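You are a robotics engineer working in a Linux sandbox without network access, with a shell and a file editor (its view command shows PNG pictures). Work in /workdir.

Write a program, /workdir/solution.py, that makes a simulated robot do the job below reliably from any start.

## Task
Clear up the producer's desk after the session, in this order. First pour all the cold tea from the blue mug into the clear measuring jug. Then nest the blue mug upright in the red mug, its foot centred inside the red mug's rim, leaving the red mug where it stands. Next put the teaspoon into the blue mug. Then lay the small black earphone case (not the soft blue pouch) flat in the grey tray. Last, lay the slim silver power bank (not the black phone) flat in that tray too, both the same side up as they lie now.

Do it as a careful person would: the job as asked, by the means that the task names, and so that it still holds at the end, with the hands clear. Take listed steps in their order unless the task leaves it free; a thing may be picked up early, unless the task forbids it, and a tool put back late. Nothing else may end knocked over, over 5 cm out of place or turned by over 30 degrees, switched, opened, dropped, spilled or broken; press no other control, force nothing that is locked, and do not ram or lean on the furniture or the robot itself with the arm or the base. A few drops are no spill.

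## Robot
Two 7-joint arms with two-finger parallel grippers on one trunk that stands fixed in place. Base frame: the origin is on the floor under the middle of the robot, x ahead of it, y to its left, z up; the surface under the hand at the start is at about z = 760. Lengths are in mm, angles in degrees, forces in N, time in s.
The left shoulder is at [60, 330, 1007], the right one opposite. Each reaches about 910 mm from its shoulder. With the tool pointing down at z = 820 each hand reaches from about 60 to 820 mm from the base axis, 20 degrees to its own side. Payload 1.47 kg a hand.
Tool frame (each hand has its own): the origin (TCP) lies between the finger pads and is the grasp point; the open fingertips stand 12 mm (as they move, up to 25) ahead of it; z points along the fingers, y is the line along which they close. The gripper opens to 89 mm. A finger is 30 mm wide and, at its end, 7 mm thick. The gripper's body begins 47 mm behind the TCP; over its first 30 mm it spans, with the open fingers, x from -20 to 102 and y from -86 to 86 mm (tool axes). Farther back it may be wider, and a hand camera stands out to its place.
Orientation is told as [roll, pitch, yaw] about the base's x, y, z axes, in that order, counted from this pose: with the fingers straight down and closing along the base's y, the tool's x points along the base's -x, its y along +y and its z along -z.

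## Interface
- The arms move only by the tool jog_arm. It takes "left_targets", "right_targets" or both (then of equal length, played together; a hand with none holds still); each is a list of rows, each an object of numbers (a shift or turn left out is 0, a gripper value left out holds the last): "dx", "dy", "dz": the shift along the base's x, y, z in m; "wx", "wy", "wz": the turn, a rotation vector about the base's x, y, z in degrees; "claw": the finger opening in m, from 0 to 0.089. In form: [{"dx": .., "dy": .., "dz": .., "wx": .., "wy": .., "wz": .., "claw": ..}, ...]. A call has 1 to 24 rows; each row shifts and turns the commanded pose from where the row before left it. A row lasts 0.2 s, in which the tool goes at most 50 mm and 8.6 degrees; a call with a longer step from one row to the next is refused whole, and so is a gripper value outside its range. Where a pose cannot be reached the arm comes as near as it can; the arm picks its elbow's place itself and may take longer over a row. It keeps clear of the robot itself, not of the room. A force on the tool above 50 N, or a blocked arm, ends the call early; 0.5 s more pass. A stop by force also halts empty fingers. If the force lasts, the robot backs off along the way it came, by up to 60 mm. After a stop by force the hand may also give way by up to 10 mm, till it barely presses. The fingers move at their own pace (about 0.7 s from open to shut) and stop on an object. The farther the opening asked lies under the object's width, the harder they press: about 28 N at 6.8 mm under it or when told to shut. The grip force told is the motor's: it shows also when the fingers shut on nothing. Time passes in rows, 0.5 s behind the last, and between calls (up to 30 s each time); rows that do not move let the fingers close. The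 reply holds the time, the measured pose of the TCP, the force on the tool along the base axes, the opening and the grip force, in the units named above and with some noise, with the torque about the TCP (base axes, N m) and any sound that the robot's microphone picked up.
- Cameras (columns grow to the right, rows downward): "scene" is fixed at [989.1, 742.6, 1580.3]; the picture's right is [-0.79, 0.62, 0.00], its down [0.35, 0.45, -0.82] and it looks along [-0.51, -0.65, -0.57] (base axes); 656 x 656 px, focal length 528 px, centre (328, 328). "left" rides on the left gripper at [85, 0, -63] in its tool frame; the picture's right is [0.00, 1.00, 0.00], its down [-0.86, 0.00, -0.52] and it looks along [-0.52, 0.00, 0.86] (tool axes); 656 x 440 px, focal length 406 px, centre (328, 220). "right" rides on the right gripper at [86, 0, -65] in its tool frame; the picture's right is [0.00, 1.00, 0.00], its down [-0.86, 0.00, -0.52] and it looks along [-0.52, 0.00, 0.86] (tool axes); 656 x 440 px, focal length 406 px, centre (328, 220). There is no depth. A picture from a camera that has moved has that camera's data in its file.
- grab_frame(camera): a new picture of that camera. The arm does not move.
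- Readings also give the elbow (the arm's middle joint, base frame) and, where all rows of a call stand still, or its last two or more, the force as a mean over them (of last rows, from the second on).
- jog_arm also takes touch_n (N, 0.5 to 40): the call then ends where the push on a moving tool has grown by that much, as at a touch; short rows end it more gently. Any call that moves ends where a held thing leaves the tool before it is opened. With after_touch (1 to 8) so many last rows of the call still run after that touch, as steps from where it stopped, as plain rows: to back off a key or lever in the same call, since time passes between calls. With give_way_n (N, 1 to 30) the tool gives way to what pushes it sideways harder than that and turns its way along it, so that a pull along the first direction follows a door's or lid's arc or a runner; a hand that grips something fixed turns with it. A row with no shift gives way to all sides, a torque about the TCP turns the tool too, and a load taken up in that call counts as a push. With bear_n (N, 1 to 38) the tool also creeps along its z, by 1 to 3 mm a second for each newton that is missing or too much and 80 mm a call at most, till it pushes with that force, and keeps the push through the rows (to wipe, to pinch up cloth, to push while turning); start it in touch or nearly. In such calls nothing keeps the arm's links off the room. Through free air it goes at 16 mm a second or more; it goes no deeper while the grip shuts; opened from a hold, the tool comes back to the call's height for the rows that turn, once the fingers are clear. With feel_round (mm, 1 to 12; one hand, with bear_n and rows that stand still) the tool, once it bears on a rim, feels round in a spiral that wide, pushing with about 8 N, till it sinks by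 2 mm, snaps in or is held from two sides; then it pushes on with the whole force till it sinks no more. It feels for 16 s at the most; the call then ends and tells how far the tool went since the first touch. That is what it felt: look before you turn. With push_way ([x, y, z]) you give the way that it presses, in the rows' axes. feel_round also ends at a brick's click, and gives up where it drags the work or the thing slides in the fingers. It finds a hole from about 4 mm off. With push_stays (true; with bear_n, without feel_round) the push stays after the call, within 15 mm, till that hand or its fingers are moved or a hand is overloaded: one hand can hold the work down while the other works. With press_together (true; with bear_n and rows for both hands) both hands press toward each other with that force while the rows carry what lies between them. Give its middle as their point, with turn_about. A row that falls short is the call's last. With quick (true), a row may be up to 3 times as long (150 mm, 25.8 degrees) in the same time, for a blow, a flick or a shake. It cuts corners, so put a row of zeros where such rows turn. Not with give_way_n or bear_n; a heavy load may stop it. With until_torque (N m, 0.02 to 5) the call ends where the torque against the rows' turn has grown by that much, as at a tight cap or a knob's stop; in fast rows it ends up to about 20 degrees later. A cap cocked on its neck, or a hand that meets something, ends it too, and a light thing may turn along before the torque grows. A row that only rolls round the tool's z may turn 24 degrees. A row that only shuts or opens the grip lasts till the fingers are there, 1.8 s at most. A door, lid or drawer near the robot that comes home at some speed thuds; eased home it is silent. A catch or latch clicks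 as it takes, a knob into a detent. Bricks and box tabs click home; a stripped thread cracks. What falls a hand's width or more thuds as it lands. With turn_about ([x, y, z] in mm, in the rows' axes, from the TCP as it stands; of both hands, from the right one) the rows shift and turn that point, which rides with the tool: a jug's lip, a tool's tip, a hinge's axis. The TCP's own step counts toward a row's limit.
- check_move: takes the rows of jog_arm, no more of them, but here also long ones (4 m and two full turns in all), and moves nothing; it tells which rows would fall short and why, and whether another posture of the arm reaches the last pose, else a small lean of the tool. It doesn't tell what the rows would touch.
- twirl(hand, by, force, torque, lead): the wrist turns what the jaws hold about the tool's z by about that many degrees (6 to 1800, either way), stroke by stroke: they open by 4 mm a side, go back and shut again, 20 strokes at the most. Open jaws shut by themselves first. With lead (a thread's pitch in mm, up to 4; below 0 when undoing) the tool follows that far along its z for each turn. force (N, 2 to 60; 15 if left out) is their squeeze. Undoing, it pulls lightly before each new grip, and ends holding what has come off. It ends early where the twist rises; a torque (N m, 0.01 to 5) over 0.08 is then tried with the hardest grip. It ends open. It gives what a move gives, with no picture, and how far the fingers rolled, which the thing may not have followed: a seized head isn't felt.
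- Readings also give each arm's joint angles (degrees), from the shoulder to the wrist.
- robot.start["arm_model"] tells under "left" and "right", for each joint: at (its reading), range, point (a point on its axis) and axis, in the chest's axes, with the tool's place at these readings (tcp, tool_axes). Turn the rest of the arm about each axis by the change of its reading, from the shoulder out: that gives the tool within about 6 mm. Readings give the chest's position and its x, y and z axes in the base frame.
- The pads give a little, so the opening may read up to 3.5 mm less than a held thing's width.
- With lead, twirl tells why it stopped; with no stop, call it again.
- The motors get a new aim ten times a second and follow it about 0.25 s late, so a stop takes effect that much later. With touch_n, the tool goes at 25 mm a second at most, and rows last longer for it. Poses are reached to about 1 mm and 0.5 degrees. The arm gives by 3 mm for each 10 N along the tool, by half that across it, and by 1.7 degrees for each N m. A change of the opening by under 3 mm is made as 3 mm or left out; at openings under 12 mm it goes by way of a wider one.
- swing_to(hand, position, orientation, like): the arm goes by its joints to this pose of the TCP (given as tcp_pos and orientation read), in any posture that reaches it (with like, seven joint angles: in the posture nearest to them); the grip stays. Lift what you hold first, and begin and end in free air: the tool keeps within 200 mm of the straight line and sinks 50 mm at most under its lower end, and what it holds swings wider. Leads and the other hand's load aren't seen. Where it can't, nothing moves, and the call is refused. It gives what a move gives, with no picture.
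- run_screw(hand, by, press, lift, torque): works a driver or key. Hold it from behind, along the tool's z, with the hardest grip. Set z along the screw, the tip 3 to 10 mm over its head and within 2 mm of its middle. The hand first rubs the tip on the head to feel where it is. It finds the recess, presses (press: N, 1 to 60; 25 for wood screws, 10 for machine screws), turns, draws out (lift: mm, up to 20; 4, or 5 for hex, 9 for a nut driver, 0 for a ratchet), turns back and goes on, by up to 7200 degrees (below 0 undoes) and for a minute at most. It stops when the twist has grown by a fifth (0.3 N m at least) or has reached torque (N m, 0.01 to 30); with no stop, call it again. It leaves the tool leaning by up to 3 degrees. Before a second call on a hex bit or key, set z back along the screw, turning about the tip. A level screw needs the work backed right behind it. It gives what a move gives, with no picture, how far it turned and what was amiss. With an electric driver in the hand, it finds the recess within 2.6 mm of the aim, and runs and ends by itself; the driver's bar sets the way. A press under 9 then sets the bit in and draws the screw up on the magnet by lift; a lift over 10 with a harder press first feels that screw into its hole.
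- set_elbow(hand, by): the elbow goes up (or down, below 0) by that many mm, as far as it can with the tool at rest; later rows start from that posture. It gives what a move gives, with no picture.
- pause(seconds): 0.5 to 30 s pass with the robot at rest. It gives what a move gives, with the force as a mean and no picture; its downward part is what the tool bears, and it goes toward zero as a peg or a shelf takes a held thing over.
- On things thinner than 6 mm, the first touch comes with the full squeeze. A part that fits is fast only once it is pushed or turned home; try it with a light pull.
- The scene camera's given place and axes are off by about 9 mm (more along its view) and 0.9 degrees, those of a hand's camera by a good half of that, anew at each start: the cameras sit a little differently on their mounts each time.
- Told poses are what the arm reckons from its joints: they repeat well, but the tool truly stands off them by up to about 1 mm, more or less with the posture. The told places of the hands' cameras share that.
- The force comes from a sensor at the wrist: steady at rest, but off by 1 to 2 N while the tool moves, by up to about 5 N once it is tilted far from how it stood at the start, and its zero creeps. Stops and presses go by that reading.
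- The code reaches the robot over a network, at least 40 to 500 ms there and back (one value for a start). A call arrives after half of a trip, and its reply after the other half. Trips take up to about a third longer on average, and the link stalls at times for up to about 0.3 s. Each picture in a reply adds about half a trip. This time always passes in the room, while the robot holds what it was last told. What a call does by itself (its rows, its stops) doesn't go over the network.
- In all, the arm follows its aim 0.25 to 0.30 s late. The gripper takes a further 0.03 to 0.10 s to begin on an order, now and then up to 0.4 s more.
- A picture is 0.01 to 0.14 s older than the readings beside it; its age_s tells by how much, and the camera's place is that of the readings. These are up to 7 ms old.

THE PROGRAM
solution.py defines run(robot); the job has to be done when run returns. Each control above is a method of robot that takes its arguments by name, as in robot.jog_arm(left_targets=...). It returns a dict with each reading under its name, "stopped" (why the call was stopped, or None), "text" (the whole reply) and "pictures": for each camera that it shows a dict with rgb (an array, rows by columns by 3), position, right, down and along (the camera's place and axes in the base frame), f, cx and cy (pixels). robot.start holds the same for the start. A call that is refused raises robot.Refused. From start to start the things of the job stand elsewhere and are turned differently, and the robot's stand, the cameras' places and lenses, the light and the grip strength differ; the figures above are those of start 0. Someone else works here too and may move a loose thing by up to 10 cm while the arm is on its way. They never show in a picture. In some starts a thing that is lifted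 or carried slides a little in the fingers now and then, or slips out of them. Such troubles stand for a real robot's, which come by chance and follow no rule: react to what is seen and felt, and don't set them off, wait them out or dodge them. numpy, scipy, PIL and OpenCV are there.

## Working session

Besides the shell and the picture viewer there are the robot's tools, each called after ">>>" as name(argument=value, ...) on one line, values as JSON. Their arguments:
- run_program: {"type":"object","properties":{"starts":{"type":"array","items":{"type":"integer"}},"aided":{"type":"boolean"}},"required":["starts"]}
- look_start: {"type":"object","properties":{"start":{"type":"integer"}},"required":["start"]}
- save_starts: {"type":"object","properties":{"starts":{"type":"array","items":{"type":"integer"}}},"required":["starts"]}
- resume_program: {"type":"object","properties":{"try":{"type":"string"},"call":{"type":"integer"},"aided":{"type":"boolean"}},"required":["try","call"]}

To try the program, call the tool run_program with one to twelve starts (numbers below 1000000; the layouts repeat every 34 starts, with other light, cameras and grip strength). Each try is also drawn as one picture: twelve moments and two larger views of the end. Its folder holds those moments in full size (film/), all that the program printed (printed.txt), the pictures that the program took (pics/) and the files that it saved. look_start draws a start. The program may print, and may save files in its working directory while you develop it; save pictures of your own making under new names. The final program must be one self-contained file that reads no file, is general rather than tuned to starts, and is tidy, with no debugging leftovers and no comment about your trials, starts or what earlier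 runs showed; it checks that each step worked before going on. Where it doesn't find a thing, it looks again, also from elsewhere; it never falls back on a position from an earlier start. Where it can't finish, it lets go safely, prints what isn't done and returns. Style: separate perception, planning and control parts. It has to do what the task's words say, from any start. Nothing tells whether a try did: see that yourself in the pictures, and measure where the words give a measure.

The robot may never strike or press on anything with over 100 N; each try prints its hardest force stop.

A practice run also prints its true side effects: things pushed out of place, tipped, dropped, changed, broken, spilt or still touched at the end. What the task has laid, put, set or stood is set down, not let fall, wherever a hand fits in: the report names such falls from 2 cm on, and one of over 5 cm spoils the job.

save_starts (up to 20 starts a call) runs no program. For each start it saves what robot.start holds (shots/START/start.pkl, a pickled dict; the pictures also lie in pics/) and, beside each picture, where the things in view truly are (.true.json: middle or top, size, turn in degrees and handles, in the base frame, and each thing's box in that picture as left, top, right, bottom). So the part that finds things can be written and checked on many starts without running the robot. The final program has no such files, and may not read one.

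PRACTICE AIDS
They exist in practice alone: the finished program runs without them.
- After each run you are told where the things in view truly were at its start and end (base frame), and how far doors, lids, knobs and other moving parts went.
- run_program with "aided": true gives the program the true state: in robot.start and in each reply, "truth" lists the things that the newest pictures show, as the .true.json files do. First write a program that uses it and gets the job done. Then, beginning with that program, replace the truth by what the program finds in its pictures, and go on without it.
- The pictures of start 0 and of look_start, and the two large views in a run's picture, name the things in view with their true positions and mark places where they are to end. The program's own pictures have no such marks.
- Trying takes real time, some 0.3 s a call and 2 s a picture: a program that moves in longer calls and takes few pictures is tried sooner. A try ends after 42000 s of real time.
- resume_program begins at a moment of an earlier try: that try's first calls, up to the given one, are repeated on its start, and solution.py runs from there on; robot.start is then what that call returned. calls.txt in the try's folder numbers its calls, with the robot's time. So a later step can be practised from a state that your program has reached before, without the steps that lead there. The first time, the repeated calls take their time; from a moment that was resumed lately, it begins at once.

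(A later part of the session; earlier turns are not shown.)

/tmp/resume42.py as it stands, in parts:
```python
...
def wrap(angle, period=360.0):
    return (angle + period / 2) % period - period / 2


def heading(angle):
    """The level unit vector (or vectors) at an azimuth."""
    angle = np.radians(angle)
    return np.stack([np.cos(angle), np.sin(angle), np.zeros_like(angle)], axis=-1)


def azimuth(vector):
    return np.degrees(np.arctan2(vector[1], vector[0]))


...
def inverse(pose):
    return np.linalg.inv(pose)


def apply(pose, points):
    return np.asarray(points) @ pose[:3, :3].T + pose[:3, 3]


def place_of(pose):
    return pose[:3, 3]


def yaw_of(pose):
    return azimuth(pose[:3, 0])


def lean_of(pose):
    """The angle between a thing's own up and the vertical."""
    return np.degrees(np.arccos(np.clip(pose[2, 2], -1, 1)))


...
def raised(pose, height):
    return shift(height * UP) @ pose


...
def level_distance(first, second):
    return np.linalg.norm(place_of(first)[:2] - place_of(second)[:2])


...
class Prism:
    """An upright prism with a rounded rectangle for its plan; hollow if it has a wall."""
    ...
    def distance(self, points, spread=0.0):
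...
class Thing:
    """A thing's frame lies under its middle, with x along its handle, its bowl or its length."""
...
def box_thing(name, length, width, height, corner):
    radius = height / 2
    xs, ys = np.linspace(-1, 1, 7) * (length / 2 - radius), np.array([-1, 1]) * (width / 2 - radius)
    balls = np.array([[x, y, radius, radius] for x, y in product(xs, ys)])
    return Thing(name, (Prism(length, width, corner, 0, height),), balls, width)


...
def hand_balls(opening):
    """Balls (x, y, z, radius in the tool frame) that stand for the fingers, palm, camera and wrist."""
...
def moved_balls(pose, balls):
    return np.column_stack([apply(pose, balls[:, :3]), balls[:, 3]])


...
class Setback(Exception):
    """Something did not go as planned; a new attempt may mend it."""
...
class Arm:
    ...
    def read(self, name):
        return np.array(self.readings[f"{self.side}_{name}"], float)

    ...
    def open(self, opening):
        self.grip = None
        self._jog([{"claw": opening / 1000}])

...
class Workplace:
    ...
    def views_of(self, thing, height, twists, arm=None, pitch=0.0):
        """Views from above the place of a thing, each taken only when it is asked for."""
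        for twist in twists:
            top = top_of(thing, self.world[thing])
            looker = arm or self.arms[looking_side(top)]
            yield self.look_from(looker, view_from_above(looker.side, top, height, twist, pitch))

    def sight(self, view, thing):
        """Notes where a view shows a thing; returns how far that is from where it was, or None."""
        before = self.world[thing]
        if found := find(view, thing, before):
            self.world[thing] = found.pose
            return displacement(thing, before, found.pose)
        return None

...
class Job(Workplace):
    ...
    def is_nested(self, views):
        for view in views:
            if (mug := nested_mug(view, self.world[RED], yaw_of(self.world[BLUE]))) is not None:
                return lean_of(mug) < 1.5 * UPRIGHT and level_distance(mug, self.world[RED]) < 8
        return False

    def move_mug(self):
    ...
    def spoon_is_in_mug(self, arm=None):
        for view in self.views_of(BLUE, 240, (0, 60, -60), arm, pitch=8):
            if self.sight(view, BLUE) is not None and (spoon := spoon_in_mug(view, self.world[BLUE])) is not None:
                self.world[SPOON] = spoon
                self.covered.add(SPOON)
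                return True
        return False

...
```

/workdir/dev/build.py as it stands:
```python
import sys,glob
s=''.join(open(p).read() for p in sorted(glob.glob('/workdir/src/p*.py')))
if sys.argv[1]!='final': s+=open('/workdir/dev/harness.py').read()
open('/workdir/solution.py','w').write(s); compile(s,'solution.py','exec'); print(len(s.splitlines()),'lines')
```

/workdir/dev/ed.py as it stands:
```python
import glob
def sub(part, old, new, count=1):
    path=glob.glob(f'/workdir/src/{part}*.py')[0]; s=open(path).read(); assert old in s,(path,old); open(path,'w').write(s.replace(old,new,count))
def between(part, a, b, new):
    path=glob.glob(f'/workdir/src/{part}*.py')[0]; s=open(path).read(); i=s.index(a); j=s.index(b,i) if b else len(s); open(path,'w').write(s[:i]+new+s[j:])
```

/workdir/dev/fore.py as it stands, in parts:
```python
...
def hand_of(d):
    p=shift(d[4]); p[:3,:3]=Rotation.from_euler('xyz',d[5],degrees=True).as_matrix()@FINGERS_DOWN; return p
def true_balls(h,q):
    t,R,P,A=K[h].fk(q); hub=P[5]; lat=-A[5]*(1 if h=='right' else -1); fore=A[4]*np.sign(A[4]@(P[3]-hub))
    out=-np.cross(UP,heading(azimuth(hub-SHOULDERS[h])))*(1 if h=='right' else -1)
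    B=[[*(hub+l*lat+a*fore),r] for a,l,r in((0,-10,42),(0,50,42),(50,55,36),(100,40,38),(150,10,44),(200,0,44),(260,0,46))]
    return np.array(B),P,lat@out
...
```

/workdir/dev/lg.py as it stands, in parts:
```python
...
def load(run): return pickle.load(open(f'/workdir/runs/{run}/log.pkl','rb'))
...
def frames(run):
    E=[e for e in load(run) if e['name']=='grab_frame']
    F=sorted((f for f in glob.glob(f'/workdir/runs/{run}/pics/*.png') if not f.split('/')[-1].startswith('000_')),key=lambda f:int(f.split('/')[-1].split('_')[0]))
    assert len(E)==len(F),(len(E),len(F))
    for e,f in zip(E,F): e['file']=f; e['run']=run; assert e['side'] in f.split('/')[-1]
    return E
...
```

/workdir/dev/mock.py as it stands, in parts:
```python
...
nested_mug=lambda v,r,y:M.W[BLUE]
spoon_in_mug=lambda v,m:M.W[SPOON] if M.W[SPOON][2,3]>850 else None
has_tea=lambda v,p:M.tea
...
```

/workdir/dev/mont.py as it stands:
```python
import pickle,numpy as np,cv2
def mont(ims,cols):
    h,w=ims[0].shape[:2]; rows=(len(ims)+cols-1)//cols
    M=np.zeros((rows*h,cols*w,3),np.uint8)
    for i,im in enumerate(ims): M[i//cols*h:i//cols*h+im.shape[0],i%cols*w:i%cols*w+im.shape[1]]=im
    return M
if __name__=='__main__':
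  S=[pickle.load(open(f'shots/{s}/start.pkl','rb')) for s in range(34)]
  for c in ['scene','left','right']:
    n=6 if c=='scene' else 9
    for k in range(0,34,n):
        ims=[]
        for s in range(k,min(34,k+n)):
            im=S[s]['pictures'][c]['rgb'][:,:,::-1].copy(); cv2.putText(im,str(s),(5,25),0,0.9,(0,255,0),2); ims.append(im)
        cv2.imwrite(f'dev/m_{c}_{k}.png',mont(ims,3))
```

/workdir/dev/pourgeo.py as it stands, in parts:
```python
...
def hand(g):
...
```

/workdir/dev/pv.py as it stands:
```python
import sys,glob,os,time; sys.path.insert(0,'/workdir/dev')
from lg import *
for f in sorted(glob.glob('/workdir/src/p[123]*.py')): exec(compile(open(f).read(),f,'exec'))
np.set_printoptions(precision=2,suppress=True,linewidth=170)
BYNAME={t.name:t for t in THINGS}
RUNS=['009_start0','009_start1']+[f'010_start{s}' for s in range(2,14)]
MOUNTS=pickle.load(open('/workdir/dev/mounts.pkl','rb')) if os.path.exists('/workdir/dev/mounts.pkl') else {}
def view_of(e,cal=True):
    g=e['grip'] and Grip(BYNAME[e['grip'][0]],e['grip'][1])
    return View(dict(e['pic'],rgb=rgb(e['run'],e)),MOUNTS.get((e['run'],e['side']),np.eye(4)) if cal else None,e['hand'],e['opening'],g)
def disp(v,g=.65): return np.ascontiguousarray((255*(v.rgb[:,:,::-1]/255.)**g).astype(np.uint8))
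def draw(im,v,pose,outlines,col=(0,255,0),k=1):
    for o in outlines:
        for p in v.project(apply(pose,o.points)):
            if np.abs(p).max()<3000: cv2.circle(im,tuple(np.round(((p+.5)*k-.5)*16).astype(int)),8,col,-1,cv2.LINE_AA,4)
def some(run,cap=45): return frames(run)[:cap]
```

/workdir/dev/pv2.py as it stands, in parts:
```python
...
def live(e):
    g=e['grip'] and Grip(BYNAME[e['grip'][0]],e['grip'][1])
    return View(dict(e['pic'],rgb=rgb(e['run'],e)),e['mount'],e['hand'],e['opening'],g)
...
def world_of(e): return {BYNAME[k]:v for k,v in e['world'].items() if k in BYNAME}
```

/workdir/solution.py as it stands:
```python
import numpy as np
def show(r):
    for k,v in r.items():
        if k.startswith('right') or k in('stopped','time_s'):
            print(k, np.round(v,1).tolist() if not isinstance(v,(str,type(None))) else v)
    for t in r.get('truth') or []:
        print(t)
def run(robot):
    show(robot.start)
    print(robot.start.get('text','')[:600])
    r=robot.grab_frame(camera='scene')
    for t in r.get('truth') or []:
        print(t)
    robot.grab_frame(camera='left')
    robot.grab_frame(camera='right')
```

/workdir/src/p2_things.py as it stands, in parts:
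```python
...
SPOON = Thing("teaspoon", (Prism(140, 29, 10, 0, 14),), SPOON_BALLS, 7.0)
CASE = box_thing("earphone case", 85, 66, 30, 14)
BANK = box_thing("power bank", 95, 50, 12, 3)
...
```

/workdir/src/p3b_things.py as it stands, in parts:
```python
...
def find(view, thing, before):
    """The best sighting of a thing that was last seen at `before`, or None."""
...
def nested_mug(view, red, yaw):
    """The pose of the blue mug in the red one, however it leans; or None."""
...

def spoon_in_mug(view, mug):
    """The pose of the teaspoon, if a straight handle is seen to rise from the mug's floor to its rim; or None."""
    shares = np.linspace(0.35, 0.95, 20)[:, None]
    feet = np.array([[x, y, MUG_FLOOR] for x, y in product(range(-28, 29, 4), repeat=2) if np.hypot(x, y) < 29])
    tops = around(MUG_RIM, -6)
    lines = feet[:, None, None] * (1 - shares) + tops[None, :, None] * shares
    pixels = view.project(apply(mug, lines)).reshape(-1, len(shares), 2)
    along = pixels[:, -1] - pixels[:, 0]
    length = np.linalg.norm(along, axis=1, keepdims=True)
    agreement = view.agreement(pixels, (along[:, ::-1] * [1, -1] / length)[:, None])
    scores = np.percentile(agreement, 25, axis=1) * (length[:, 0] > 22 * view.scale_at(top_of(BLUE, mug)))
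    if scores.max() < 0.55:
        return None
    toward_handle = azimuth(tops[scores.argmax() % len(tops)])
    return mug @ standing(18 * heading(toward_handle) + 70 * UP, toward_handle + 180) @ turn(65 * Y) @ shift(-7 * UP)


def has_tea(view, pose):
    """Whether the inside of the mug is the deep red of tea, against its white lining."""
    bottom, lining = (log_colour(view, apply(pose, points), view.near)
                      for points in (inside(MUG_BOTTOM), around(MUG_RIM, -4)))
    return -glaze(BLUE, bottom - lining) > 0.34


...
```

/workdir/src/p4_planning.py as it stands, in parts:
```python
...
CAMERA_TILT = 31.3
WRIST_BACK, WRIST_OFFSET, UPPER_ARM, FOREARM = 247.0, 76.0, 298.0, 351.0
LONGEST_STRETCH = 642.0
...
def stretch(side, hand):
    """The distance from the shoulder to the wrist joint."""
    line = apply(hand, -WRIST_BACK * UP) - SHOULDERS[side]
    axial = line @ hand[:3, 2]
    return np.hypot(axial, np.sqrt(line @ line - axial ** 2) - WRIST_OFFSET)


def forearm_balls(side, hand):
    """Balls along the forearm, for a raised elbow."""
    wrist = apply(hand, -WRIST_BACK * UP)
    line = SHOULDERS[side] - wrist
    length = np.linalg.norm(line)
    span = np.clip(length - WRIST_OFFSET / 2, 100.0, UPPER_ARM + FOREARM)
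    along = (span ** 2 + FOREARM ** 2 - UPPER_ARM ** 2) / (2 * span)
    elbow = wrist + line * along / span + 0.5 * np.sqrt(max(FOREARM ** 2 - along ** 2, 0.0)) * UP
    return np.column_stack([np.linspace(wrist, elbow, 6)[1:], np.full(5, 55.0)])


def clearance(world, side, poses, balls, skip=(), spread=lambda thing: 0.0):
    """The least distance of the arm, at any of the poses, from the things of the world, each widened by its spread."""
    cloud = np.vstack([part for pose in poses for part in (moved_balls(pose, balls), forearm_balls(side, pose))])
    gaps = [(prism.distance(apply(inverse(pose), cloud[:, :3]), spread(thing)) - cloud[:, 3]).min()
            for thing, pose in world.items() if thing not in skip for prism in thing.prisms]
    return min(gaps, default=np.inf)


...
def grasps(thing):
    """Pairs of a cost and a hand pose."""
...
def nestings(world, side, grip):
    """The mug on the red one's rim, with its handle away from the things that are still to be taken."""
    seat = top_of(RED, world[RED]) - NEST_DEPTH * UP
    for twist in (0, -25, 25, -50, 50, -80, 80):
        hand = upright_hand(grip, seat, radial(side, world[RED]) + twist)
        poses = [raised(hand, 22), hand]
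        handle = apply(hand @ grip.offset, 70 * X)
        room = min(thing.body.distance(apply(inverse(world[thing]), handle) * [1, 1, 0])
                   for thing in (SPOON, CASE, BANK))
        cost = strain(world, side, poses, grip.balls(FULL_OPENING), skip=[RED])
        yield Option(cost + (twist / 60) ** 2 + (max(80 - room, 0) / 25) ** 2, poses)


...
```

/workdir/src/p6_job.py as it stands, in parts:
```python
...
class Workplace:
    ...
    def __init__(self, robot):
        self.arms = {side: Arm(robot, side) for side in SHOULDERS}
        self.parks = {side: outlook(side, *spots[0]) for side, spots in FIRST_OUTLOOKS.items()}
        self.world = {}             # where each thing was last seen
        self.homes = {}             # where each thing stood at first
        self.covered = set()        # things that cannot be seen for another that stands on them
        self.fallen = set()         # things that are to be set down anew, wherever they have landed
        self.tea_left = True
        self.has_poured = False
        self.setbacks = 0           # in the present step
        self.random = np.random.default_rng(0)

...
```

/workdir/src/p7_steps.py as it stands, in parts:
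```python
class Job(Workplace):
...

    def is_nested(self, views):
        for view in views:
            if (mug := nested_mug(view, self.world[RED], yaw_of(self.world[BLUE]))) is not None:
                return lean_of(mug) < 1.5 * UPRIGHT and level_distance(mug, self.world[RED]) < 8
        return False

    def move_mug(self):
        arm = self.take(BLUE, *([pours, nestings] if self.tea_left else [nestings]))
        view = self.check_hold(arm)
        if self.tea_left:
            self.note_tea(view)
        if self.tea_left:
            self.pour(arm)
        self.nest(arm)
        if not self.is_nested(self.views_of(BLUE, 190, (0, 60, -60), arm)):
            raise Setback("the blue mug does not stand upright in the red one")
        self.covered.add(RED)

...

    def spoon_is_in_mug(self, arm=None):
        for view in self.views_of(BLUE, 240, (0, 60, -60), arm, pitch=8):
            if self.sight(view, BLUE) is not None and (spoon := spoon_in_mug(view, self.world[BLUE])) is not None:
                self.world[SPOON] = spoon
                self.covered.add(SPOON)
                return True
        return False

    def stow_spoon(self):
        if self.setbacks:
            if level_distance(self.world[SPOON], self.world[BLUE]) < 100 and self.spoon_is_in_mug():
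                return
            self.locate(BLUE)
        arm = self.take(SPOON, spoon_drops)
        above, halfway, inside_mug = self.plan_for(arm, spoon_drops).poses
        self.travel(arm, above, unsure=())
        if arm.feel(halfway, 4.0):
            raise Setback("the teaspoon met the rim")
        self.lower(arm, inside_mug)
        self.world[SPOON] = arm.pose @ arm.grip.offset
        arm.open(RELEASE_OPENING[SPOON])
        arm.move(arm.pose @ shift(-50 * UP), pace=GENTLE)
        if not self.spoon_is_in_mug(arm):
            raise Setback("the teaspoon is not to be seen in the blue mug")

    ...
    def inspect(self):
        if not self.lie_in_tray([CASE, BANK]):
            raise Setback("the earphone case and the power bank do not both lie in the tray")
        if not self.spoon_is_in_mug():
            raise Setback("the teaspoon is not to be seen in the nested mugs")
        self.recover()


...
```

```bash
cd /workdir; cp -r src dev/src_027; cat > dev/t.py <<'EOF'
exec(open('dev/ed.py').read())
sub('p4',"WRIST_BACK, WRIST_OFFSET, UPPER_ARM, FOREARM = 247.0, 76.0, 298.0, 351.0","WRIST_BACK, WRIST_OFFSET, WRIST_BULGE, UPPER_ARM, FOREARM = 247.0, 76.0, 48.0, 298.0, 351.0")
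between('p4','def forearm_balls','def clearance','''def forearm_balls(side, hand):
    """Balls along the forearm, for a raised elbow. It ends beside the tool's axis, and bulges outward there."""
    wrist, axis = apply(hand, -WRIST_BACK * UP), hand[:3, 2]
    line = SHOULDERS[side] - wrist
    span = np.clip(np.linalg.norm(line) - WRIST_OFFSET / 2, 100.0, UPPER_ARM + FOREARM)
    along = (span ** 2 + FOREARM ** 2 - UPPER_ARM ** 2) / (2 * span)
    elbow = wrist + line * along / span + 0.5 * np.sqrt(max(FOREARM ** 2 - along ** 2, 0.0)) * UP
    hinge = np.cross(axis, elbow - wrist)
    hinge /= np.linalg.norm(hinge)
    spine = np.linspace(wrist + WRIST_OFFSET * np.cross(hinge, axis), elbow, 6)
    bulge = spine[:3] + WRIST_BULGE * (hinge if side == "left" else -hinge)
    return np.column_stack([np.vstack([spine, bulge]), np.full(9, 55.0)])


''')
EOF
python dev/t.py; cat > dev/t2.py <<'EOF'
import sys; sys.path.insert(0,'dev')
from fore import *
np.set_printoptions(precision=0,suppress=True,linewidth=200)
dirs=np.vstack([-UP,heading(np.arange(0,360,45)),heading(np.arange(0,360,45))*.707-.707*UP])
R=[];E=[]
for d in D:
    if d[0]<'022': continue
    B,P,o=true_balls(d[2],d[3]); S=(B[:,None,:3]+B[:,None,3:]*dirs).reshape(-1,3); S=S[S[:,2]<1000]
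    if len(S):
        M=np.vstack([forearm_balls(d[2],hand_of(d)),moved_balls(hand_of(d),hand_balls(50))])
        R.append((np.linalg.norm(S[:,None]-M[:,:3],axis=2)-M[:,3]).min(1).max()); E.append((d,S))
R=np.array(R); print(len(R),np.percentile(R,[5,50,75,90,95,99,100]))
for i in np.argsort(-R)[:30:2]: d=E[i][0]; print('   ',d[0],d[1],d[2],d[3],d[4],round(R[i]),'/'.join(d[6][-3:]), 'low',round(E[i][1][:,2].min()))
EOF
OMP_NUM_THREADS=1 python dev/t2.py; cat dev/mc.py | head -60
```

```text
396 [-20. -11.  -2.   1.   7.  40. 146.]
    023_start43 116 right [-136.  -87.   92.   75.   -0.   60.  -49.] [ 710. -525. 1008.] 146 move_mug/pour low 971
    022_start20 112 right [-72.  79.  85.  96.  13.  33.  42.] [ 744. -373. 1009.] 49 move_mug/pour low 941
    023_start35 370 left [-19.  41.  51. 113. -48.  18.   7.] [590. -10. 845.] 40 stow/approach low 977
    025_start42 199 right [   7.    1.  -36.  154.   72.   27. -125.] [ 405. -477.  790.] 21 put_back low 962
    026_start42 227 right [  13.   -0.  -44.  154.   70.   27. -125.] [ 398. -482.  790.] 20 lift low 963
    025_start42 187 right [   6.    2.  -37.  152.   70.   30. -126.] [ 406. -478.  789.] 20 lift low 962
    025_start42 278 right [  -1.   -0.  -31.  154.   70.   28. -125.] [ 394. -483.  789.] 20 put_back low 963
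    025_start42 188 right [   6.    2.  -37.  152.   69.   30. -126.] [ 406. -478.  790.] 19 lift low 963
    023_start35 366 left [ 13.  58.  18.  70. -50.  34.  60.] [764.  34. 791.] 9 stow/take low 939
    023_start44 254 right [ 22.  39.  10.  98. -41.  33.  66.] [638. -32. 790.] 8 stow/take low 965
    022_start29 253 left [ 41.  60. -20.  60.  32.  50. -25.] [689. -70. 792.] 6 stow/take low 963
    023_start39 309 left [ -15.   16.   32.  135.   44.   30. -113.] [481. 136. 795.] 5 stow low 959
    022_start38 110 right [-58.  62.  69.  92.  35.  61.  28.] [ 675. -224. 1008.] 3 move_mug/pour low 961
    022_start33 253 right [  -3.   25.   24.  123.   39.   30. -105.] [530. -88. 794.] 2 stow low 952
    023_start39 292 left [ 15.  54.  18.  79.   6.  23. -40.] [708. -43. 790.] 2 stow/take low 918
"""feasibility of pickups after a random move"""
import sys,time,glob,pickle; sys.path.insert(0,'dev')
for f in sorted(glob.glob('src/p*.py')): exec(compile(open(f).read(),f,'exec'))
src=open('dev/mock.py').read(); exec(src[src.index('from layouts'):src.index('class Mock')])
def moved_world(k,t):
    rng=np.random.default_rng(k); W=world_of(k%34)
    if t is not BLUE:
        g=cheapest(pickups(W,SHOULDERS,BLUE,[pours,nestings]))[0] if k%34 not in NEST else None
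        if g:
            rest={o:p for o,p in W.items() if o is not BLUE}
            NEST[k%34]=cheapest(nestings(rest,g.side,g.grip))[0].poses[-1]@g.grip.offset
        W[BLUE]=NEST[k%34]
    if t in (CASE,BANK): W.pop(SPOON)
    if t is BANK: W[CASE]=W[TRAY]@standing([60,0,TRAY_FLOOR],0)
    for _ in range(200):
        q=shift(rng.uniform(40,100)*heading(rng.uniform(0,360)))@W[t]@turn(rng.uniform(-20,20)*UP)
        if plan_gap(W,t,q)>8 and 300<q[0,3]<800: W[t]=q; break
    return W
try: NEST=pickle.load(open('dev/nest.pkl','rb'))
except Exception: NEST={}
if __name__=='__main__':
    t,d={'s':(SPOON,[spoon_drops]),'b':(BLUE,[pours,nestings]),'p':(BANK,[tray_slots]),'c':(CASE,[tray_slots])}[sys.argv[1]]
    bad=[];cost=[]
    for k in range(int(sys.argv[2]),int(sys.argv[3])):
        W=moved_world(k,t); o=pickups(W,SHOULDERS,t,d)
        if not o: bad.append(k)
        else: cost.append(o[0].cost)
    print(t.name,len(bad),'of',len(bad)+len(cost),bad,np.round(np.percentile(cost,[50,80,90,97]),1)); pickle.dump(NEST,open('dev/nest.pkl','wb'))
```

```bash
cd /workdir; cat dev/pv2.py | head -70; cat dev/harness.py; cat dev/resume.py
```

```text
exec(open('/workdir/dev/pv.py').read())
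for f in sorted(glob.glob('/workdir/src/p[4-9]*.py')): exec(compile(open(f).read(),f,'exec'))
def live(e):
    g=e['grip'] and Grip(BYNAME[e['grip'][0]],e['grip'][1])
    return View(dict(e['pic'],rgb=rgb(e['run'],e)),e['mount'],e['hand'],e['opening'],g)
def frame(run,n): return [e for e in frames(run) if e['n']==n][0]
def world_of(e): return {BYNAME[k]:v for k,v in e['world'].items() if k in BYNAME}


# ---------------- practice harness
import pickle, time as _time, traceback
LOG = []; STATE = dict(truth=[], calls=0, known={}, err={})
NAMES = {'measuring jug': (JUG, 13.5, 0), 'teaspoon': (SPOON, 0, 0), 'earphone case': (CASE, 0, 90), 'slim power bank': (BANK, 0, 90), 'drive tray': (TRAY, 0, 0)}
def true_poses(truth):
    out = {}; mugs = []
    for t in truth or []:
        if 'centre' not in t:
            if t['name'] == 'drive tray' and TRAY not in out: out[TRAY] = (standing([*t['top'][:2], DESK], t['yaw']), 0)
            continue
        c = np.array(t['centre'], float)
        if t['name'] == 'mug':
            p = c - 19 * heading(t['yaw']); p[2] = c[2] - 47.3; mugs.append((standing(p, t['yaw']), t['tilt']))
        elif t['name'] in NAMES:
            th, off, dy = NAMES[t['name']]; p = c - off * heading(t['yaw']); p[2] = c[2] - th.height / 2
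            out[th] = (standing(p, t['yaw'] + dy), t['tilt'])
    K = STATE['known']
    if len(mugs) == 2: out[BLUE], out[RED] = mugs
    elif len(mugs) == 1 and RED in K:
        out[RED if np.linalg.norm(place_of(mugs[0][0]) - place_of(K[RED][0])) < 3 else BLUE] = mugs[0]
    for th, (p, tl) in out.items():
        if p[2, 3] < DESK + 1.2: p[2, 3] = DESK
    return out
class Spy:
    def __init__(s, robot): s._r = robot; s.start = robot.start; s.Refused = robot.Refused; s.job = None; s.last = robot.start; s.note(robot.start, 'start')
    def note(s, r, name):
        T = true_poses(r.get('truth')); K = STATE['known']
        for th, (p, tl) in T.items():
            held = s.job and any(a.grip and a.grip.thing is th for a in s.job.arms.values())
            if th in K and not held and not K[th][2] and np.linalg.norm(place_of(p) - place_of(K[th][0])) > 3 and not (th is SPOON and p[2, 3] > 850):
                print('  TRUTH moved', th.name, np.round(place_of(K[th][0])), '->', np.round(place_of(p)), 'tilt', tl, 'call', STATE['calls'], name)
            K[th] = (p, tl, held)
        STATE['truth'] = r.get('truth'); STATE['T'] = T
    def __getattr__(s, name):
        f = getattr(s._r, name)
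        def g(**kw):
            STATE['calls'] += 1
            r = f(**kw); s.note(r, name)
            if name not in ('grab_frame', 'check_move'): s.last = r
            e = dict(n=STATE['calls'], name=name, kw=kw, r={k: v for k, v in r.items() if k != 'pictures'}, stack=[x.name for x in traceback.extract_stack()[:-1] if x.name in STACK])
            if name == 'grab_frame':
                side = kw['camera']; a = s.job.arms[side]
                e.update(side=side, pic={k: v for k, v in r['pictures'][side].items() if k != 'rgb'}, hand=a.pose, opening=a.opening, mount=a.mount,
                         grip=a.grip and (a.grip.thing.name, a.grip.offset.copy()), world={t.name: p.copy() for t, p in s.job.world.items()},
                         true={t.name: v for t, v in STATE['T'].items()}, known={t.name: v[:2] for t, v in STATE['known'].items()}, finds=[])
                STATE['e'] = e
            if name == 'check_move' and 'short' in r['text']: STATE['short'] = STATE.get('short', 0) + 1
            if r.get('stopped') and 'as much as' not in r['stopped']: print('  stop', STATE['calls'], r['stopped'][:110])
            LOG.append(e); return r
        return g
STACK = {'locate', 'calibrate', 'take', 'lift', 'put_back', 'approach', 'pour', 'nest', 'seat', 'is_nested', 'spoon_is_in_mug', 'lie_in_tray', 'stow_spoon', 'stow', 'hover_over', 'move_mug', 'prepare', 'inspect', 'recover', 'lower'}
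def _spy(name, tell):
    f = globals()[name]
    def g(*a):
        r = f(*a); tell(r, *a); return r
    globals()[name] = g
def _note(what, r): STATE['e']['finds'].append((what, r))
def _found(r, view, thing, before):
    who = [x.name for x in traceback.extract_stack()]
    if 'take_stock' in who: return
    _note(thing.name, r and (r.merit, r.pose))
    if r is None and 'sight' in who and STATE['e']['stack'][-1] != 'pour': print('  miss', thing.name, STATE['calls'], STATE['e']['stack'][-1])
    if r and thing in STATE['T'] and ('sight' in who or r.merit > SURE):
        d = level_distance(r.pose, STATE['T'][thing][0])
        if d > 5: print('  off', thing.name, round(d, 1), 'merit %.2f' % r.merit, STATE['calls'], STATE['e']['stack'][-1])
def _mug(what):
    def tell(r, view, *a):
        _note(what, r)
        if r is None: print('  miss', what, STATE['calls'], STATE['e']['stack'][-1])
        elif lean_of(r) > (1.8 if STATE['e']['stack'][-1] in ('seat', 'is_nested') else 5): print('  lean', what, round(lean_of(r), 1), 'true', STATE['T'].get(BLUE, (0, None))[1], STATE['calls'])
    return tell
_spy('find', _found); _spy('held_mug', _mug('held')); _spy('nested_mug', _mug('nested'))
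_spy('calibrated_mount', lambda r, views: r is None and print('  no mount', STATE['calls'], len(views)))
_run, _Job = run, Job
def run(robot):
    spy = Spy(robot); t0 = _time.process_time()
    class J(_Job):
        def __init__(s, r): super().__init__(r); spy.job = s
        def attempt(s, step):
            ok = super().attempt(step); STATE.setdefault('steps', []).append(STATE['calls']); return ok
        def take_stock(s, views):
            super().take_stock(views); K = STATE['known']
            bad = {t.name: round(level_distance(s.world[t], K[t][0])) if t in s.world else None for t in THINGS if t in K and (t not in s.world or level_distance(s.world[t], K[t][0]) > 8)}
            if bad: print('  stock', bad, STATE['calls'])
    globals()['Job'] = J
    try: _run(spy)
    finally:
        pickle.dump(LOG, open('log.pkl', 'wb')); print('  steps', STATE.get('steps'), 'tilts', [STATE['known'][t][1] for t in (BLUE, RED, CASE, BANK) if t in STATE['known']], 'short', STATE.get('short'), 'cpu %.0f' % (_time.process_time() - t0))
"""dev build that begins at a step with the state that a run had at a call:  RUN CALL STEP [extra code]"""
import sys,subprocess; sys.path.insert(0,'dev')
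from lg import *
run,n,step=sys.argv[1],int(sys.argv[2]),int(sys.argv[3]); extra=sys.argv[4] if len(sys.argv)>4 else ''
E=[e for e in load(run) if e['name']=='grab_frame']
upto=[e for e in E if e['n']<=n]; world={k:v.tolist() for k,v in upto[-1]['world'].items()}
first=[e for e in E if 'prepare' not in e['stack']][0]; homes={k:v.tolist() for k,v in first['world'].items()}
mounts={s:[e['mount'] for e in E if e['side']==s and e['mount'] is not None][-1] for s in('left','right')}
subprocess.run(['python','dev/build.py','dev'])
open('solution.py','a').write(f'''

_BY={{t.name:t for t in THINGS}}
def _prepare(s):
    s.world={{_BY[k]:np.array(v) for k,v in {world!r}.items()}}; s.homes={{_BY[k]:np.array(v) for k,v in {homes!r}.items()}}
    for k,v in {({k:v.tolist() for k,v in mounts.items()})!r}.items(): s.arms[k].mount=np.array(v)
    if {step}>1: s.tea_left=False; s.has_poured=True; s.covered.add(RED)
    if {step}>2: s.covered.add(SPOON)
_Job.prepare=_prepare
if {step}>1: _Job.move_mug=lambda s:None
if {step}>2: _Job.stow_spoon=lambda s:None
{extra}
''')
```

```bash
cd /workdir; export OMP_NUM_THREADS=1; (time python dev/mock.py 0 17 > dev/o0.txt 2>&1 &) ; time python dev/mock.py 17 34 > dev/o1.txt 2>&1; sleep 15; cat dev/o0.txt dev/o1.txt
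```

```text
20 calls 230 6s far 0 tw 117 {('lift', 'teaspoon'): 1} [] 
31 calls 229 6s far 0 tw 117 {('lift', 'tray'): 6} [] 
real	1m36.660s
user	1m36.212s
sys	0m0.096s

real	1m36.752s
user	1m35.921s
sys	0m0.092s
```

```bash
cd /workdir; export OMP_NUM_THREADS=1; cat > dev/t3.py <<'EOF'
exec(open('dev/pv2.py').read())
np.set_printoptions(precision=0,suppress=True,linewidth=200)
for d in sorted(glob.glob('runs/02[0-9]*/log.pkl')):
    run=d.split('/')[1]
    try: F=[e for e in frames(run) if e['stack'] and e['stack'][-1]=='spoon_is_in_mug']
    except AssertionError: continue
    out=[]
    for e in F:
        T={t['name']:t for t in e['r'].get('truth') or [] if 'centre' in t}
        if 'teaspoon' not in T or T['teaspoon']['centre'][2]<880: continue
        v=live(e); W=world_of(e); f=find(v,BLUE,W[BLUE])
        if not f: out.append('nomug'); continue
        s=spoon_in_mug(v,f.pose); t=T['teaspoon']
        top=np.array(t['centre'])+70*(np.cos(np.radians(t['tilt']))*heading(t['yaw']+180)+np.sin(np.radians(t['tilt']))*UP)
        m=nested_mug(v,W[RED],yaw_of(W[BLUE]))
        out.append((None if s is None else round(float(np.linalg.norm(apply(s,[-70,0,7])-top))),round(float(np.linalg.norm(top[:2]-place_of(f.pose)[:2]))),round(top[2]),'lean',None if m is None else round(lean_of(m),1),None if m is None else round(level_distance(m,W[RED]),1)))
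    if out: print(run,out)
EOF
python dev/t3.py
```

```text
024_start42 [(5, 48, 984, 'lean', np.float64(0.9), np.float64(1.2))]
```

```bash
cd /workdir; for r in 020_start26 022_start34 023_start40 027_start100 032_start128; do echo $r $(ls runs/$r/pics | wc -l); done; df -h . | tail -1; python - <<'EOF'
import sys; sys.path.insert(0,'dev')
from lg import *
for e in frames('023_start40')[-14:]: print(e['n'],e['stack'],[ (t['name'],t.get('centre')) for t in e['r'].get('truth') or [] if 'spoon' in t['name']])
EOF
```

```text
020_start26 0
022_start34 0
023_start40 0
027_start100 90
032_start128 104
/dev/vda        252G  2.9G   79G   4% /ls: cannot access 'runs/020_start26/pics': No such file or directory
ls: cannot access 'runs/022_start34/pics': No such file or directory
ls: cannot access 'runs/023_start40/pics': No such file or directory
Traceback (most recent call last):
  File "<stdin>", line 3, in <module>
  File "/workdir/dev/lg.py", line 9, in frames
    assert len(E)==len(F),(len(E),len(F))
           ^^^^^^^^^^^^^^
AssertionError: (45, 0)
```

```bash
cd /workdir; cat > dev/t.py <<'EOF'
exec(open('dev/ed.py').read())
sub('p2','''CASE = box_thing(''','''STANDING_SPOON = Thing("teaspoon", (Prism(104, 104, 52, 0, 138),))      # the room that it may take up in the mug
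CASE = box_thing(''')
between('p3b','def spoon_in_mug','    shares =','''def has_spoon(view, mug):
    """Whether a straight handle is seen to rise from the mug's floor to its rim."""
''')
between('p3b','    if scores.max() < 0.55:','\n\ndef has_tea','''    return scores.max() > 0.55
''')
sub('p4','''for thing in (SPOON, CASE, BANK))
''','''for thing in (SPOON, CASE, BANK) if thing in world)
''')
between('p7','    def is_nested','    def move_mug','''    def is_nested(self, arm=None):
        red, yaw = self.world[RED], yaw_of(self.world[BLUE])
        mugs = (nested_mug(view, red, yaw) for view in self.views_of(BLUE, 190, (0, 60, -60), arm))
        return any(mug is not None and lean_of(mug) < 1.5 * UPRIGHT and level_distance(mug, red) < 8 for mug in mugs)

''')
sub('p7','self.is_nested(self.views_of(BLUE, 190, (0, 60, -60), arm))','self.is_nested(arm)')
between('p7','    def spoon_is_in_mug','    def stow_spoon','''    def spoon_is_in_mug(self, arm=None):
        for view in self.views_of(BLUE, 240, (0, 60, -60), arm, pitch=8):
            if self.sight(view, BLUE) is not None and has_spoon(view, self.world[BLUE]):
                self.world.pop(SPOON, None)
                self.world[STANDING_SPOON] = self.world[BLUE]
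                return True
        return False

''')
sub('p7','''        if not self.spoon_is_in_mug():
            raise Setback("the teaspoon is not to be seen in the nested mugs")''','''        if not self.is_nested():
            if not self.setbacks:
                raise Setback("the blue mug is not seen upright in the red one")
            self.world.pop(STANDING_SPOON, None)
            self.move_mug()
        if not self.spoon_is_in_mug():
            raise Setback("the teaspoon is not to be seen in the nested mugs")''')
sub('p6',"self.covered = set()        # things that cannot be seen for another that stands on them","self.covered = {STANDING_SPOON}     # things that cannot be found, as another hides their outline")
s=open('dev/mock.py').read().replace("spoon_in_mug=lambda v,m:M.W[SPOON] if M.W[SPOON][2,3]>850 else None","has_spoon=lambda v,m:M.W[SPOON][2,3]>850"); open('dev/mock.py','w').write(s)
s=open('dev/resume.py').read().replace("if {step}>2: s.covered.add(SPOON)","if {step}>2: s.world.pop(SPOON,None); s.world[STANDING_SPOON]=s.world[BLUE]").replace("in {world!r}.items()}}","in {world!r}.items()}}"); open('dev/resume.py','w').write(s)
EOF
python dev/t.py; export OMP_NUM_THREADS=1; (python dev/mock.py 0 17 > dev/o0.txt 2>&1 &) ; python dev/mock.py 17 34 > dev/o1.txt 2>&1; sleep 15; cat dev/o0.txt dev/o1.txt; awk '{print $1,$2,$4}' runs/032_start126/calls.txt | sed -n 75,330p | awk '{printf "%s:%s ", $1, substr($3,1,3)}'
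```

```text
10 calls 231 6s far 0 tw 117 {('lift', 'red mug'): 5} [] 
20 calls 227 6s far 0 tw 117 {} ['Setback: no way is in reach', 'Setback: no way is in reach'] ['Not done: laying the power bank in the tray; ']
75:jog 76:set 77:jog 78:pau 79:gra 80:jog 81:jog 82:pau 83:gra 84:jog 85:jog 86:jog 87:jog 88:pau 89:jog 90:pau 91:gra 92:che 93:jog 94:jog 95:set 96:pau 97:gra 98:che 99:jog 100:set 101:pau 102:gra 103:che 104:jog 105:jog 106:jog 107:pau 108:jog 109:jog 110:pau 111:gra 112:che 113:jog 114:set 115:jog 116:set 117:pau 118:gra 119:che 120:jog 121:set 122:jog 123:set 124:pau 125:gra 126:jog 127:pau 128:jog 129:pau 130:jog 131:jog 132:jog 133:pau 134:jog 135:pau 136:jog 137:jog 138:pau 139:jog 140:pau 141:pau 142:gra 143:jog 144:jog 145:jog 146:set 147:pau 148:gra 149:jog 150:set 151:pau 152:gra 153:che 154:jog 155:jog 156:set 157:jog 158:set 159:jog 160:set 161:pau 162:gra 163:jog 164:set 165:jog 166:set 167:pau 168:gra 169:jog 170:jog 171:jog 172:jog 173:pau 174:jog 175:che 176:jog 177:set 178:jog 179:set 180:jog 181:set 182:jog 183:set 184:jog 185:set 186:jog 187:jog 188:jog 189:jog 190:jog 191:jog 192:set 193:jog 194:set 195:pau 196:gra 197:jog 198:set 199:swi 200:jog 201:pau 202:gra 203:che 204:jog 205:jog 206:jog 207:pau 208:gra 209:jog 210:pau 211:gra 212:jog 213:jog 214:pau 215:jog 216:che 217:jog 218:set 219:pau 220:gra 221:che 222:jog 223:jog 224:jog 225:jog 226:jog 227:jog 228:jog 229:pau 230:gra 231:jog 232:jog 233:pau 234:gra 235:che 236:jog 237:jog 238:jog 239:pau 240:gra 241:jog 242:pau 243:gra 244:jog 245:jog 246:jog 247:jog 248:jog 249:jog 250:jog 251:jog 252:jog 253:jog 254:jog 255:set 256:jog 257:jog 258:set 259:jog 260:set 261:jog 262:set 263:pau 264:gra 265:che 266:jog 267:jog 268:jog 269:set 270:jog 271:pau 272:gra 273:jog 274:pau 275:gra 276:jog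 277:jog 278:jog 279:pau 280:jog 281:che 282:jog 283:jog 284:jog 285:pau 286:gra 287:che 288:jog 289:jog 290:jog 291:jog 292:jog 293:jog 294:jog 295:jog 296:pau 297:gra 298:pau 299:gra 300:jog 301:jog 302:pau 303:gra 304:jog 
```

View /workdir/runs/032_start126/film.png

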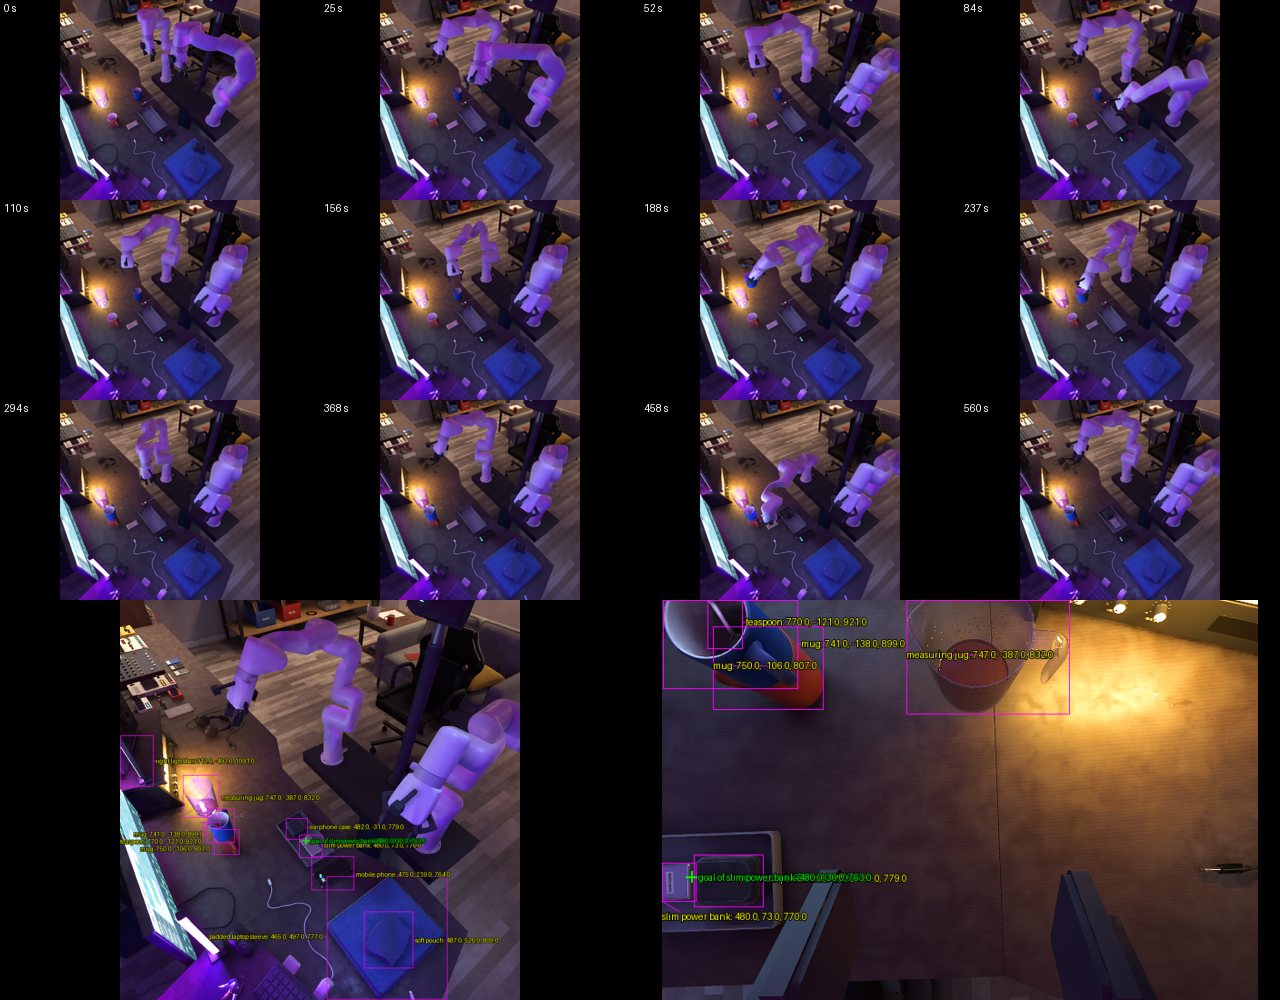

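```bash
cd /workdir; export OMP_NUM_THREADS=1; python dev/mock.py 20 21 v 2>&1 | tail -8; cat > dev/t.py <<'EOF'
import sys,time,glob,pickle; sys.path.insert(0,'dev')
for f in sorted(glob.glob('src/p*.py')): exec(compile(open(f).read(),f,'exec'))
src=open('dev/mock.py').read(); exec(src[src.index('from layouts'):src.index('class Mock')])
for k in range(34):
    W=world_of(k); b=W[BANK]; print(k,'bank',np.round(place_of(b)[:2]),round(yaw_of(b)),'red',np.round(place_of(W[RED])[:2]),'d',round(level_distance(b,W[RED])),'dl',round(np.linalg.norm(place_of(b)[:2]-SHOULDERS['left'][:2])),'dr',round(np.linalg.norm(place_of(b)[:2]-SHOULDERS['right'][:2])))
EOF
python dev/t.py
```

```text
> ue mug r c1.1 tilt40 tw-56 d370 [ 574. -400.] 101 mug [ 574. -400.] 101
> aspoon r c8.1 tilt15 tw104 d263 [ 414. -355.] -76 mug [ 677. -271.] 169
> e case l c2.1 tilt0 tw-66 d309 [439. 314.] 112 mug [ 677. -271.] 169
20 calls 227 6s far 0 tw 117 {} ['Setback: no way is in reach', 'Setback: no way is in reach'] ['Not done: laying the power bank in the tray; ']
{'ue mug': (677, -271, 169), 'ed mug': (677, -271, 1), 'ng jug': (748, -396, -5), 'aspoon': (697, -266, -165), 'e case': (530, -20, 90), 'r bank': (777, -154, 61), 'tray': (530, -70, -90)}
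0 bank [613.  70.] -103 red [710. -73.] d 173 dl 611 dr 683
1 bank [777.  34.] -177 red [ 773. -141.] d 175 dl 776 dr 804
2 bank [743.  43.] -93 red [ 735. -107.] d 150 dl 741 dr 778
3 bank [623. -93.] 98 red [ 659. -261.] d 172 dl 704 dr 611
4 bank [700. 102.] 87 red [632. -55.] d 171 dl 679 dr 772
5 bank [713. -53.] -58 red [ 520. -138.] d 211 dl 757 dr 709
6 bank [571.  62.] -149 red [591. -96.] d 159 dl 577 dr 644
7 bank [680.  63.] -100 red [708. -70.] d 136 dl 675 dr 734
8 bank [737. -95.] -160 red [ 726. -287.] d 193 dl 799 dr 717
9 bank [681.  43.] 172 red [ 731. -266.] d 313 dl 684 dr 724
10 bank [645. -32.] -6 red [ 634. -153.] d 122 dl 688 dr 657
11 bank [750.  99.] -89 red [590. -94.] d 251 dl 728 dr 812
12 bank [693.  52.] -124 red [624. -91.] d 159 dl 691 dr 739
13 bank [721. -88.] 13 red [ 666. -267.] d 188 dl 782 dr 704
14 bank [719. -91.] 106 red [663.  91.] d 190 dl 782 dr 701
15 bank [ 752. -114.] 13 red [ 466. -307.] d 345 dl 822 dr 725
16 bank [565.  70.] 173 red [693.  -4.] d 148 dl 568 dr 644
17 bank [764. 134.] 82 red [755. -19.] d 153 dl 731 dr 843
18 bank [ 776. -126.] -110 red [791.  89.] d 215 dl 849 dr 744
19 bank [785. -10.] 74 red [ 678. -321.] d 329 dl 801 dr 792
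20 bank [ 777. -154.] 61 red [ 677. -271.] d 154 dl 865 dr 738
21 bank [625. -93.] -139 red [ 651. -339.] d 247 dl 706 dr 613
22 bank [609.  -4.] 178 red [ 698. -101.] d 131 dl 643 dr 638
23 bank [562.  -4.] -50 red [ 615. -129.] d 136 dl 603 dr 599
24 bank [642. -21.] 178 red [ 752. -125.] d 152 dl 680 dr 659
25 bank [761.  28.] -28 red [767. -75.] d 104 dl 763 dr 787
26 bank [684.  37.] -126 red [ 567. -160.] d 229 dl 689 dr 724
27 bank [609.  67.] -143 red [ 669. -152.] d 227 dl 609 dr 678
28 bank [702.  28.] 52 red [584. -74.] d 156 dl 709 dr 735
29 bank [691. -75.] 141 red [580. -99.] d 114 dl 750 dr 681
30 bank [723.  67.] 172 red [572. -86.] d 215 dl 713 dr 773
31 bank [597. -90.] 71 red [ 722. -117.] d 128 dl 682 dr 588
32 bank [558.  56.] 9 red [685. -37.] d 157 dl 568 dr 630
33 bank [758. -16.] 10 red [ 778. -225.] d 210 dl 779 dr 765
```

```bash
cd /workdir; export OMP_NUM_THREADS=1; cat > dev/t.py <<'EOF'
import sys; sys.path.insert(0,'dev')
from fore import *
np.set_printoptions(precision=0,suppress=True,linewidth=200)
src=open('dev/mock.py').read(); exec(src[src.index('from layouts'):src.index('class Mock')])
def gap(B,t,pose): return min((p.distance(apply(inverse(pose),B[:,:3]))-B[:,3]).min() for p in t.prisms[:1])
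best={}
for d in D:
    if 'stow' not in d[6]: continue
    k=int(d[0].split('start')[1])%34; red=world_of(k)[RED]; blue=raised(red,91.5); B,P,o=true_balls(d[2],d[3]); M=forearm_balls(d[2],hand_of(d))
    g=(gap(B,STANDING_SPOON,blue),gap(B,BLUE,blue),gap(M,STANDING_SPOON,blue),gap(M,BLUE,blue))
    if g[0]<best.get(d[0],([999],))[0][0]: best[d[0]]=(g,d)
for run,(g,d) in sorted(best.items(),key=lambda x:x[1][0][0])[:14]: print(run,d[1],d[2],'true env/mug, model env/mug',np.array(g),d[3],d[4],'/'.join(d[6][-2:]))
W=world_of(20); blue=raised(W[RED],91.5)
for cost,local in grasps(BANK):
    h=W[BANK]@local
    for side in SHOULDERS:
        if stretch(side,h)<LONGEST_STRETCH and cost<9:
            M=forearm_balls(side,h); g=gap(M,STANDING_SPOON,blue)
            if g>-22: print(side,round(cost,1),'tilt',round(np.degrees(np.arccos(-h[2,2]))),'stretch',round(stretch(side,h)),round(g),round(gap(M,BLUE,blue)),place_of(local))
EOF
python dev/t.py
```

```text
023_start46 253 right true env/mug, model env/mug [-27.  22. -40.   6.] [ 20.  57.  15.  67.  -8.  44. -24.] [690.  45. 789.] stow/take
020_start26 241 right true env/mug, model env/mug [ -7.  34. -27.  15.] [  4.  59.  39.  74. -40.  45.  -4.] [679.  32. 790.] stow/take
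022_start20 254 right true env/mug, model env/mug [  2.  46. -13.  32.] [  7.  65.  16.  48. -21.  65. -39.] [ 768. -169.  789.] stow/take
023_start47 238 right true env/mug, model env/mug [ 8. 46.  7. 41.] [ 12.  48.  11.  83. -16.  36.  17.] [716. -90. 790.] stow/take
022_start29 253 left true env/mug, model env/mug [11. 49. 19. 51.] [ 41.  60. -20.  60.  32.  50. -25.] [689. -70. 792.] stow/take
023_start40 261 right true env/mug, model env/mug [15. 54.  1. 40.] [41. 40. -4. 93.  3. 39.  4.] [568.  60. 788.] stow/take
020_start29 350 right true env/mug, model env/mug [16. 61. -4. 39.] [  23.   59.  -13.   57.   28.   71. -135.] [694. -81. 791.] stow/take
023_start44 254 right true env/mug, model env/mug [19. 59. 26. 58.] [ 22.  39.  10.  98. -41.  33.  66.] [638. -32. 790.] stow/take
022_start37 393 right true env/mug, model env/mug [43. 80. 34. 70.] [ 20.  39.   3.  92.  -3.  49. -74.] [623. -93. 786.] stow/take
020_start28 230 left true env/mug, model env/mug [45. 81. 21. 58.] [ 10.  63.  35.  59. -42.  65.  97.] [700.  26. 789.] stow/take
020_start30 200 left true env/mug, model env/mug [109. 128.  96. 115.] [ 21.  45.   2.  89. -15.  25.  26.] [714.  70. 790.] stow/take
023_start39 293 left true env/mug, model env/mug [117. 133. 114. 129.] [ 15.  54.  18.  79.   6.  23. -40.] [708. -43. 791.] stow/take
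020_start33 299 right true env/mug, model env/mug [118. 142. 109. 132.] [ 32.  49. -10.  81.  -6.  22.  24.] [747. -20. 824.] take/hover_over
022_start33 237 right true env/mug, model env/mug [120. 136. 105. 121.] [ 35.  53. -12.  80.   1.  19.  19.] [747. -20. 790.] stow/take
right 5.0 tilt 3 stretch 642 -15 29 [-16.   1.  26.]
right 8.0 tilt 6 stretch 631 -14 30 [-16.   2.  28.]
right 5.0 tilt 3 stretch 642 -15 29 [-16.   1.  26.]
right 8.0 tilt 6 stretch 631 -14 30 [-16.   2.  28.]
```

```bash
cd /workdir; export OMP_NUM_THREADS=1; cat > dev/t.py <<'EOF'
import sys; sys.path.insert(0,'dev')
from fore import *
out=[]
for d in sorted(glob.glob('runs/02[0-9]*/log.pkl')):
    run=d.split('/')[1]; L=load(run)
    rel=[e for e in L if e['name']=='jog_arm' and e['stack'][-1:]==['stow_spoon'] and any('claw' in r for k in e['kw'].values() if isinstance(k,list) for r in k)]
    if not rel: continue
    e=rel[-1]; h='left' if 'left_targets' in e['kw'] else 'right'; r=e['r']; hand=hand_of((0,0,0,0,r[h+'_tcp_pos'],r[h+'_orientation']))
    def sp(e): return ([t for t in e['r'].get('truth') or [] if t['name']=='teaspoon'] or [None])[0]
    before=[sp(x) for x in L if x['n']<e['n'] and sp(x)][-1]; after=[sp(x) for x in L if x['n']>e['n']+1 and sp(x)]
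    if not after: continue
    out.append((run[4:],before['yaw'],before['tilt'],after[0]['yaw'],after[-1]['yaw'],after[-1]['tilt'],round(wrap(after[-1]['yaw']-azimuth(-hand[:3,2])))))
for o in out: print(o)
EOF
python dev/t.py
```

```text
('start26', -169.0, 70, -169.0, -169.0, 67, 3)
('start27', -154.0, 67, -154.0, -154.0, 65, 0)
('start28', -166.0, 60, -166.0, -166.0, 60, -2)
('start29', 129.0, 69, 130.0, 14.0, 114, -117)
('start30', 150.0, 69, 150.0, 150.0, 65, -1)
('start31', -153.0, 62, -152.0, -152.0, 61, 0)
('start32', 176.0, 108, 176.0, 176.0, 118, 0)
('start33', -143.0, 67, -141.0, -141.0, 64, 1)
('start20', 174.0, 69, 174.0, 174.0, 66, -1)
('start29', 151.0, 70, 150.0, 150.0, 65, 0)
('start33', -163.0, 60, -165.0, -165.0, 59, -3)
('start34', -149.0, 69, -148.0, -148.0, 66, 1)
('start36', -153.0, 69, -153.0, -153.0, 66, -1)
('start37', 168.0, 71, 170.0, 170.0, 67, -7)
('start38', -146.0, 69, -144.0, -144.0, 65, 0)
('start35', -175.0, 63, -176.0, -176.0, 61, -1)
('start39', 166.0, 67, 168.0, 168.0, 63, 3)
('start40', -167.0, 69, -168.0, -168.0, 64, -2)
('start41', -127.0, 72, -128.0, -128.0, 67, 1)
('start43', 174.0, 69, 174.0, 174.0, 65, -1)
('start44', -174.0, 68, -175.0, -175.0, 65, -2)
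('start45', -148.0, 69, -146.0, -146.0, 64, 0)
('start46', 132.0, 69, 132.0, 132.0, 65, -1)
('start47', 175.0, 69, 175.0, 175.0, 66, -1)
('start42', -167.0, 69, -166.0, -166.0, 65, 0)
```

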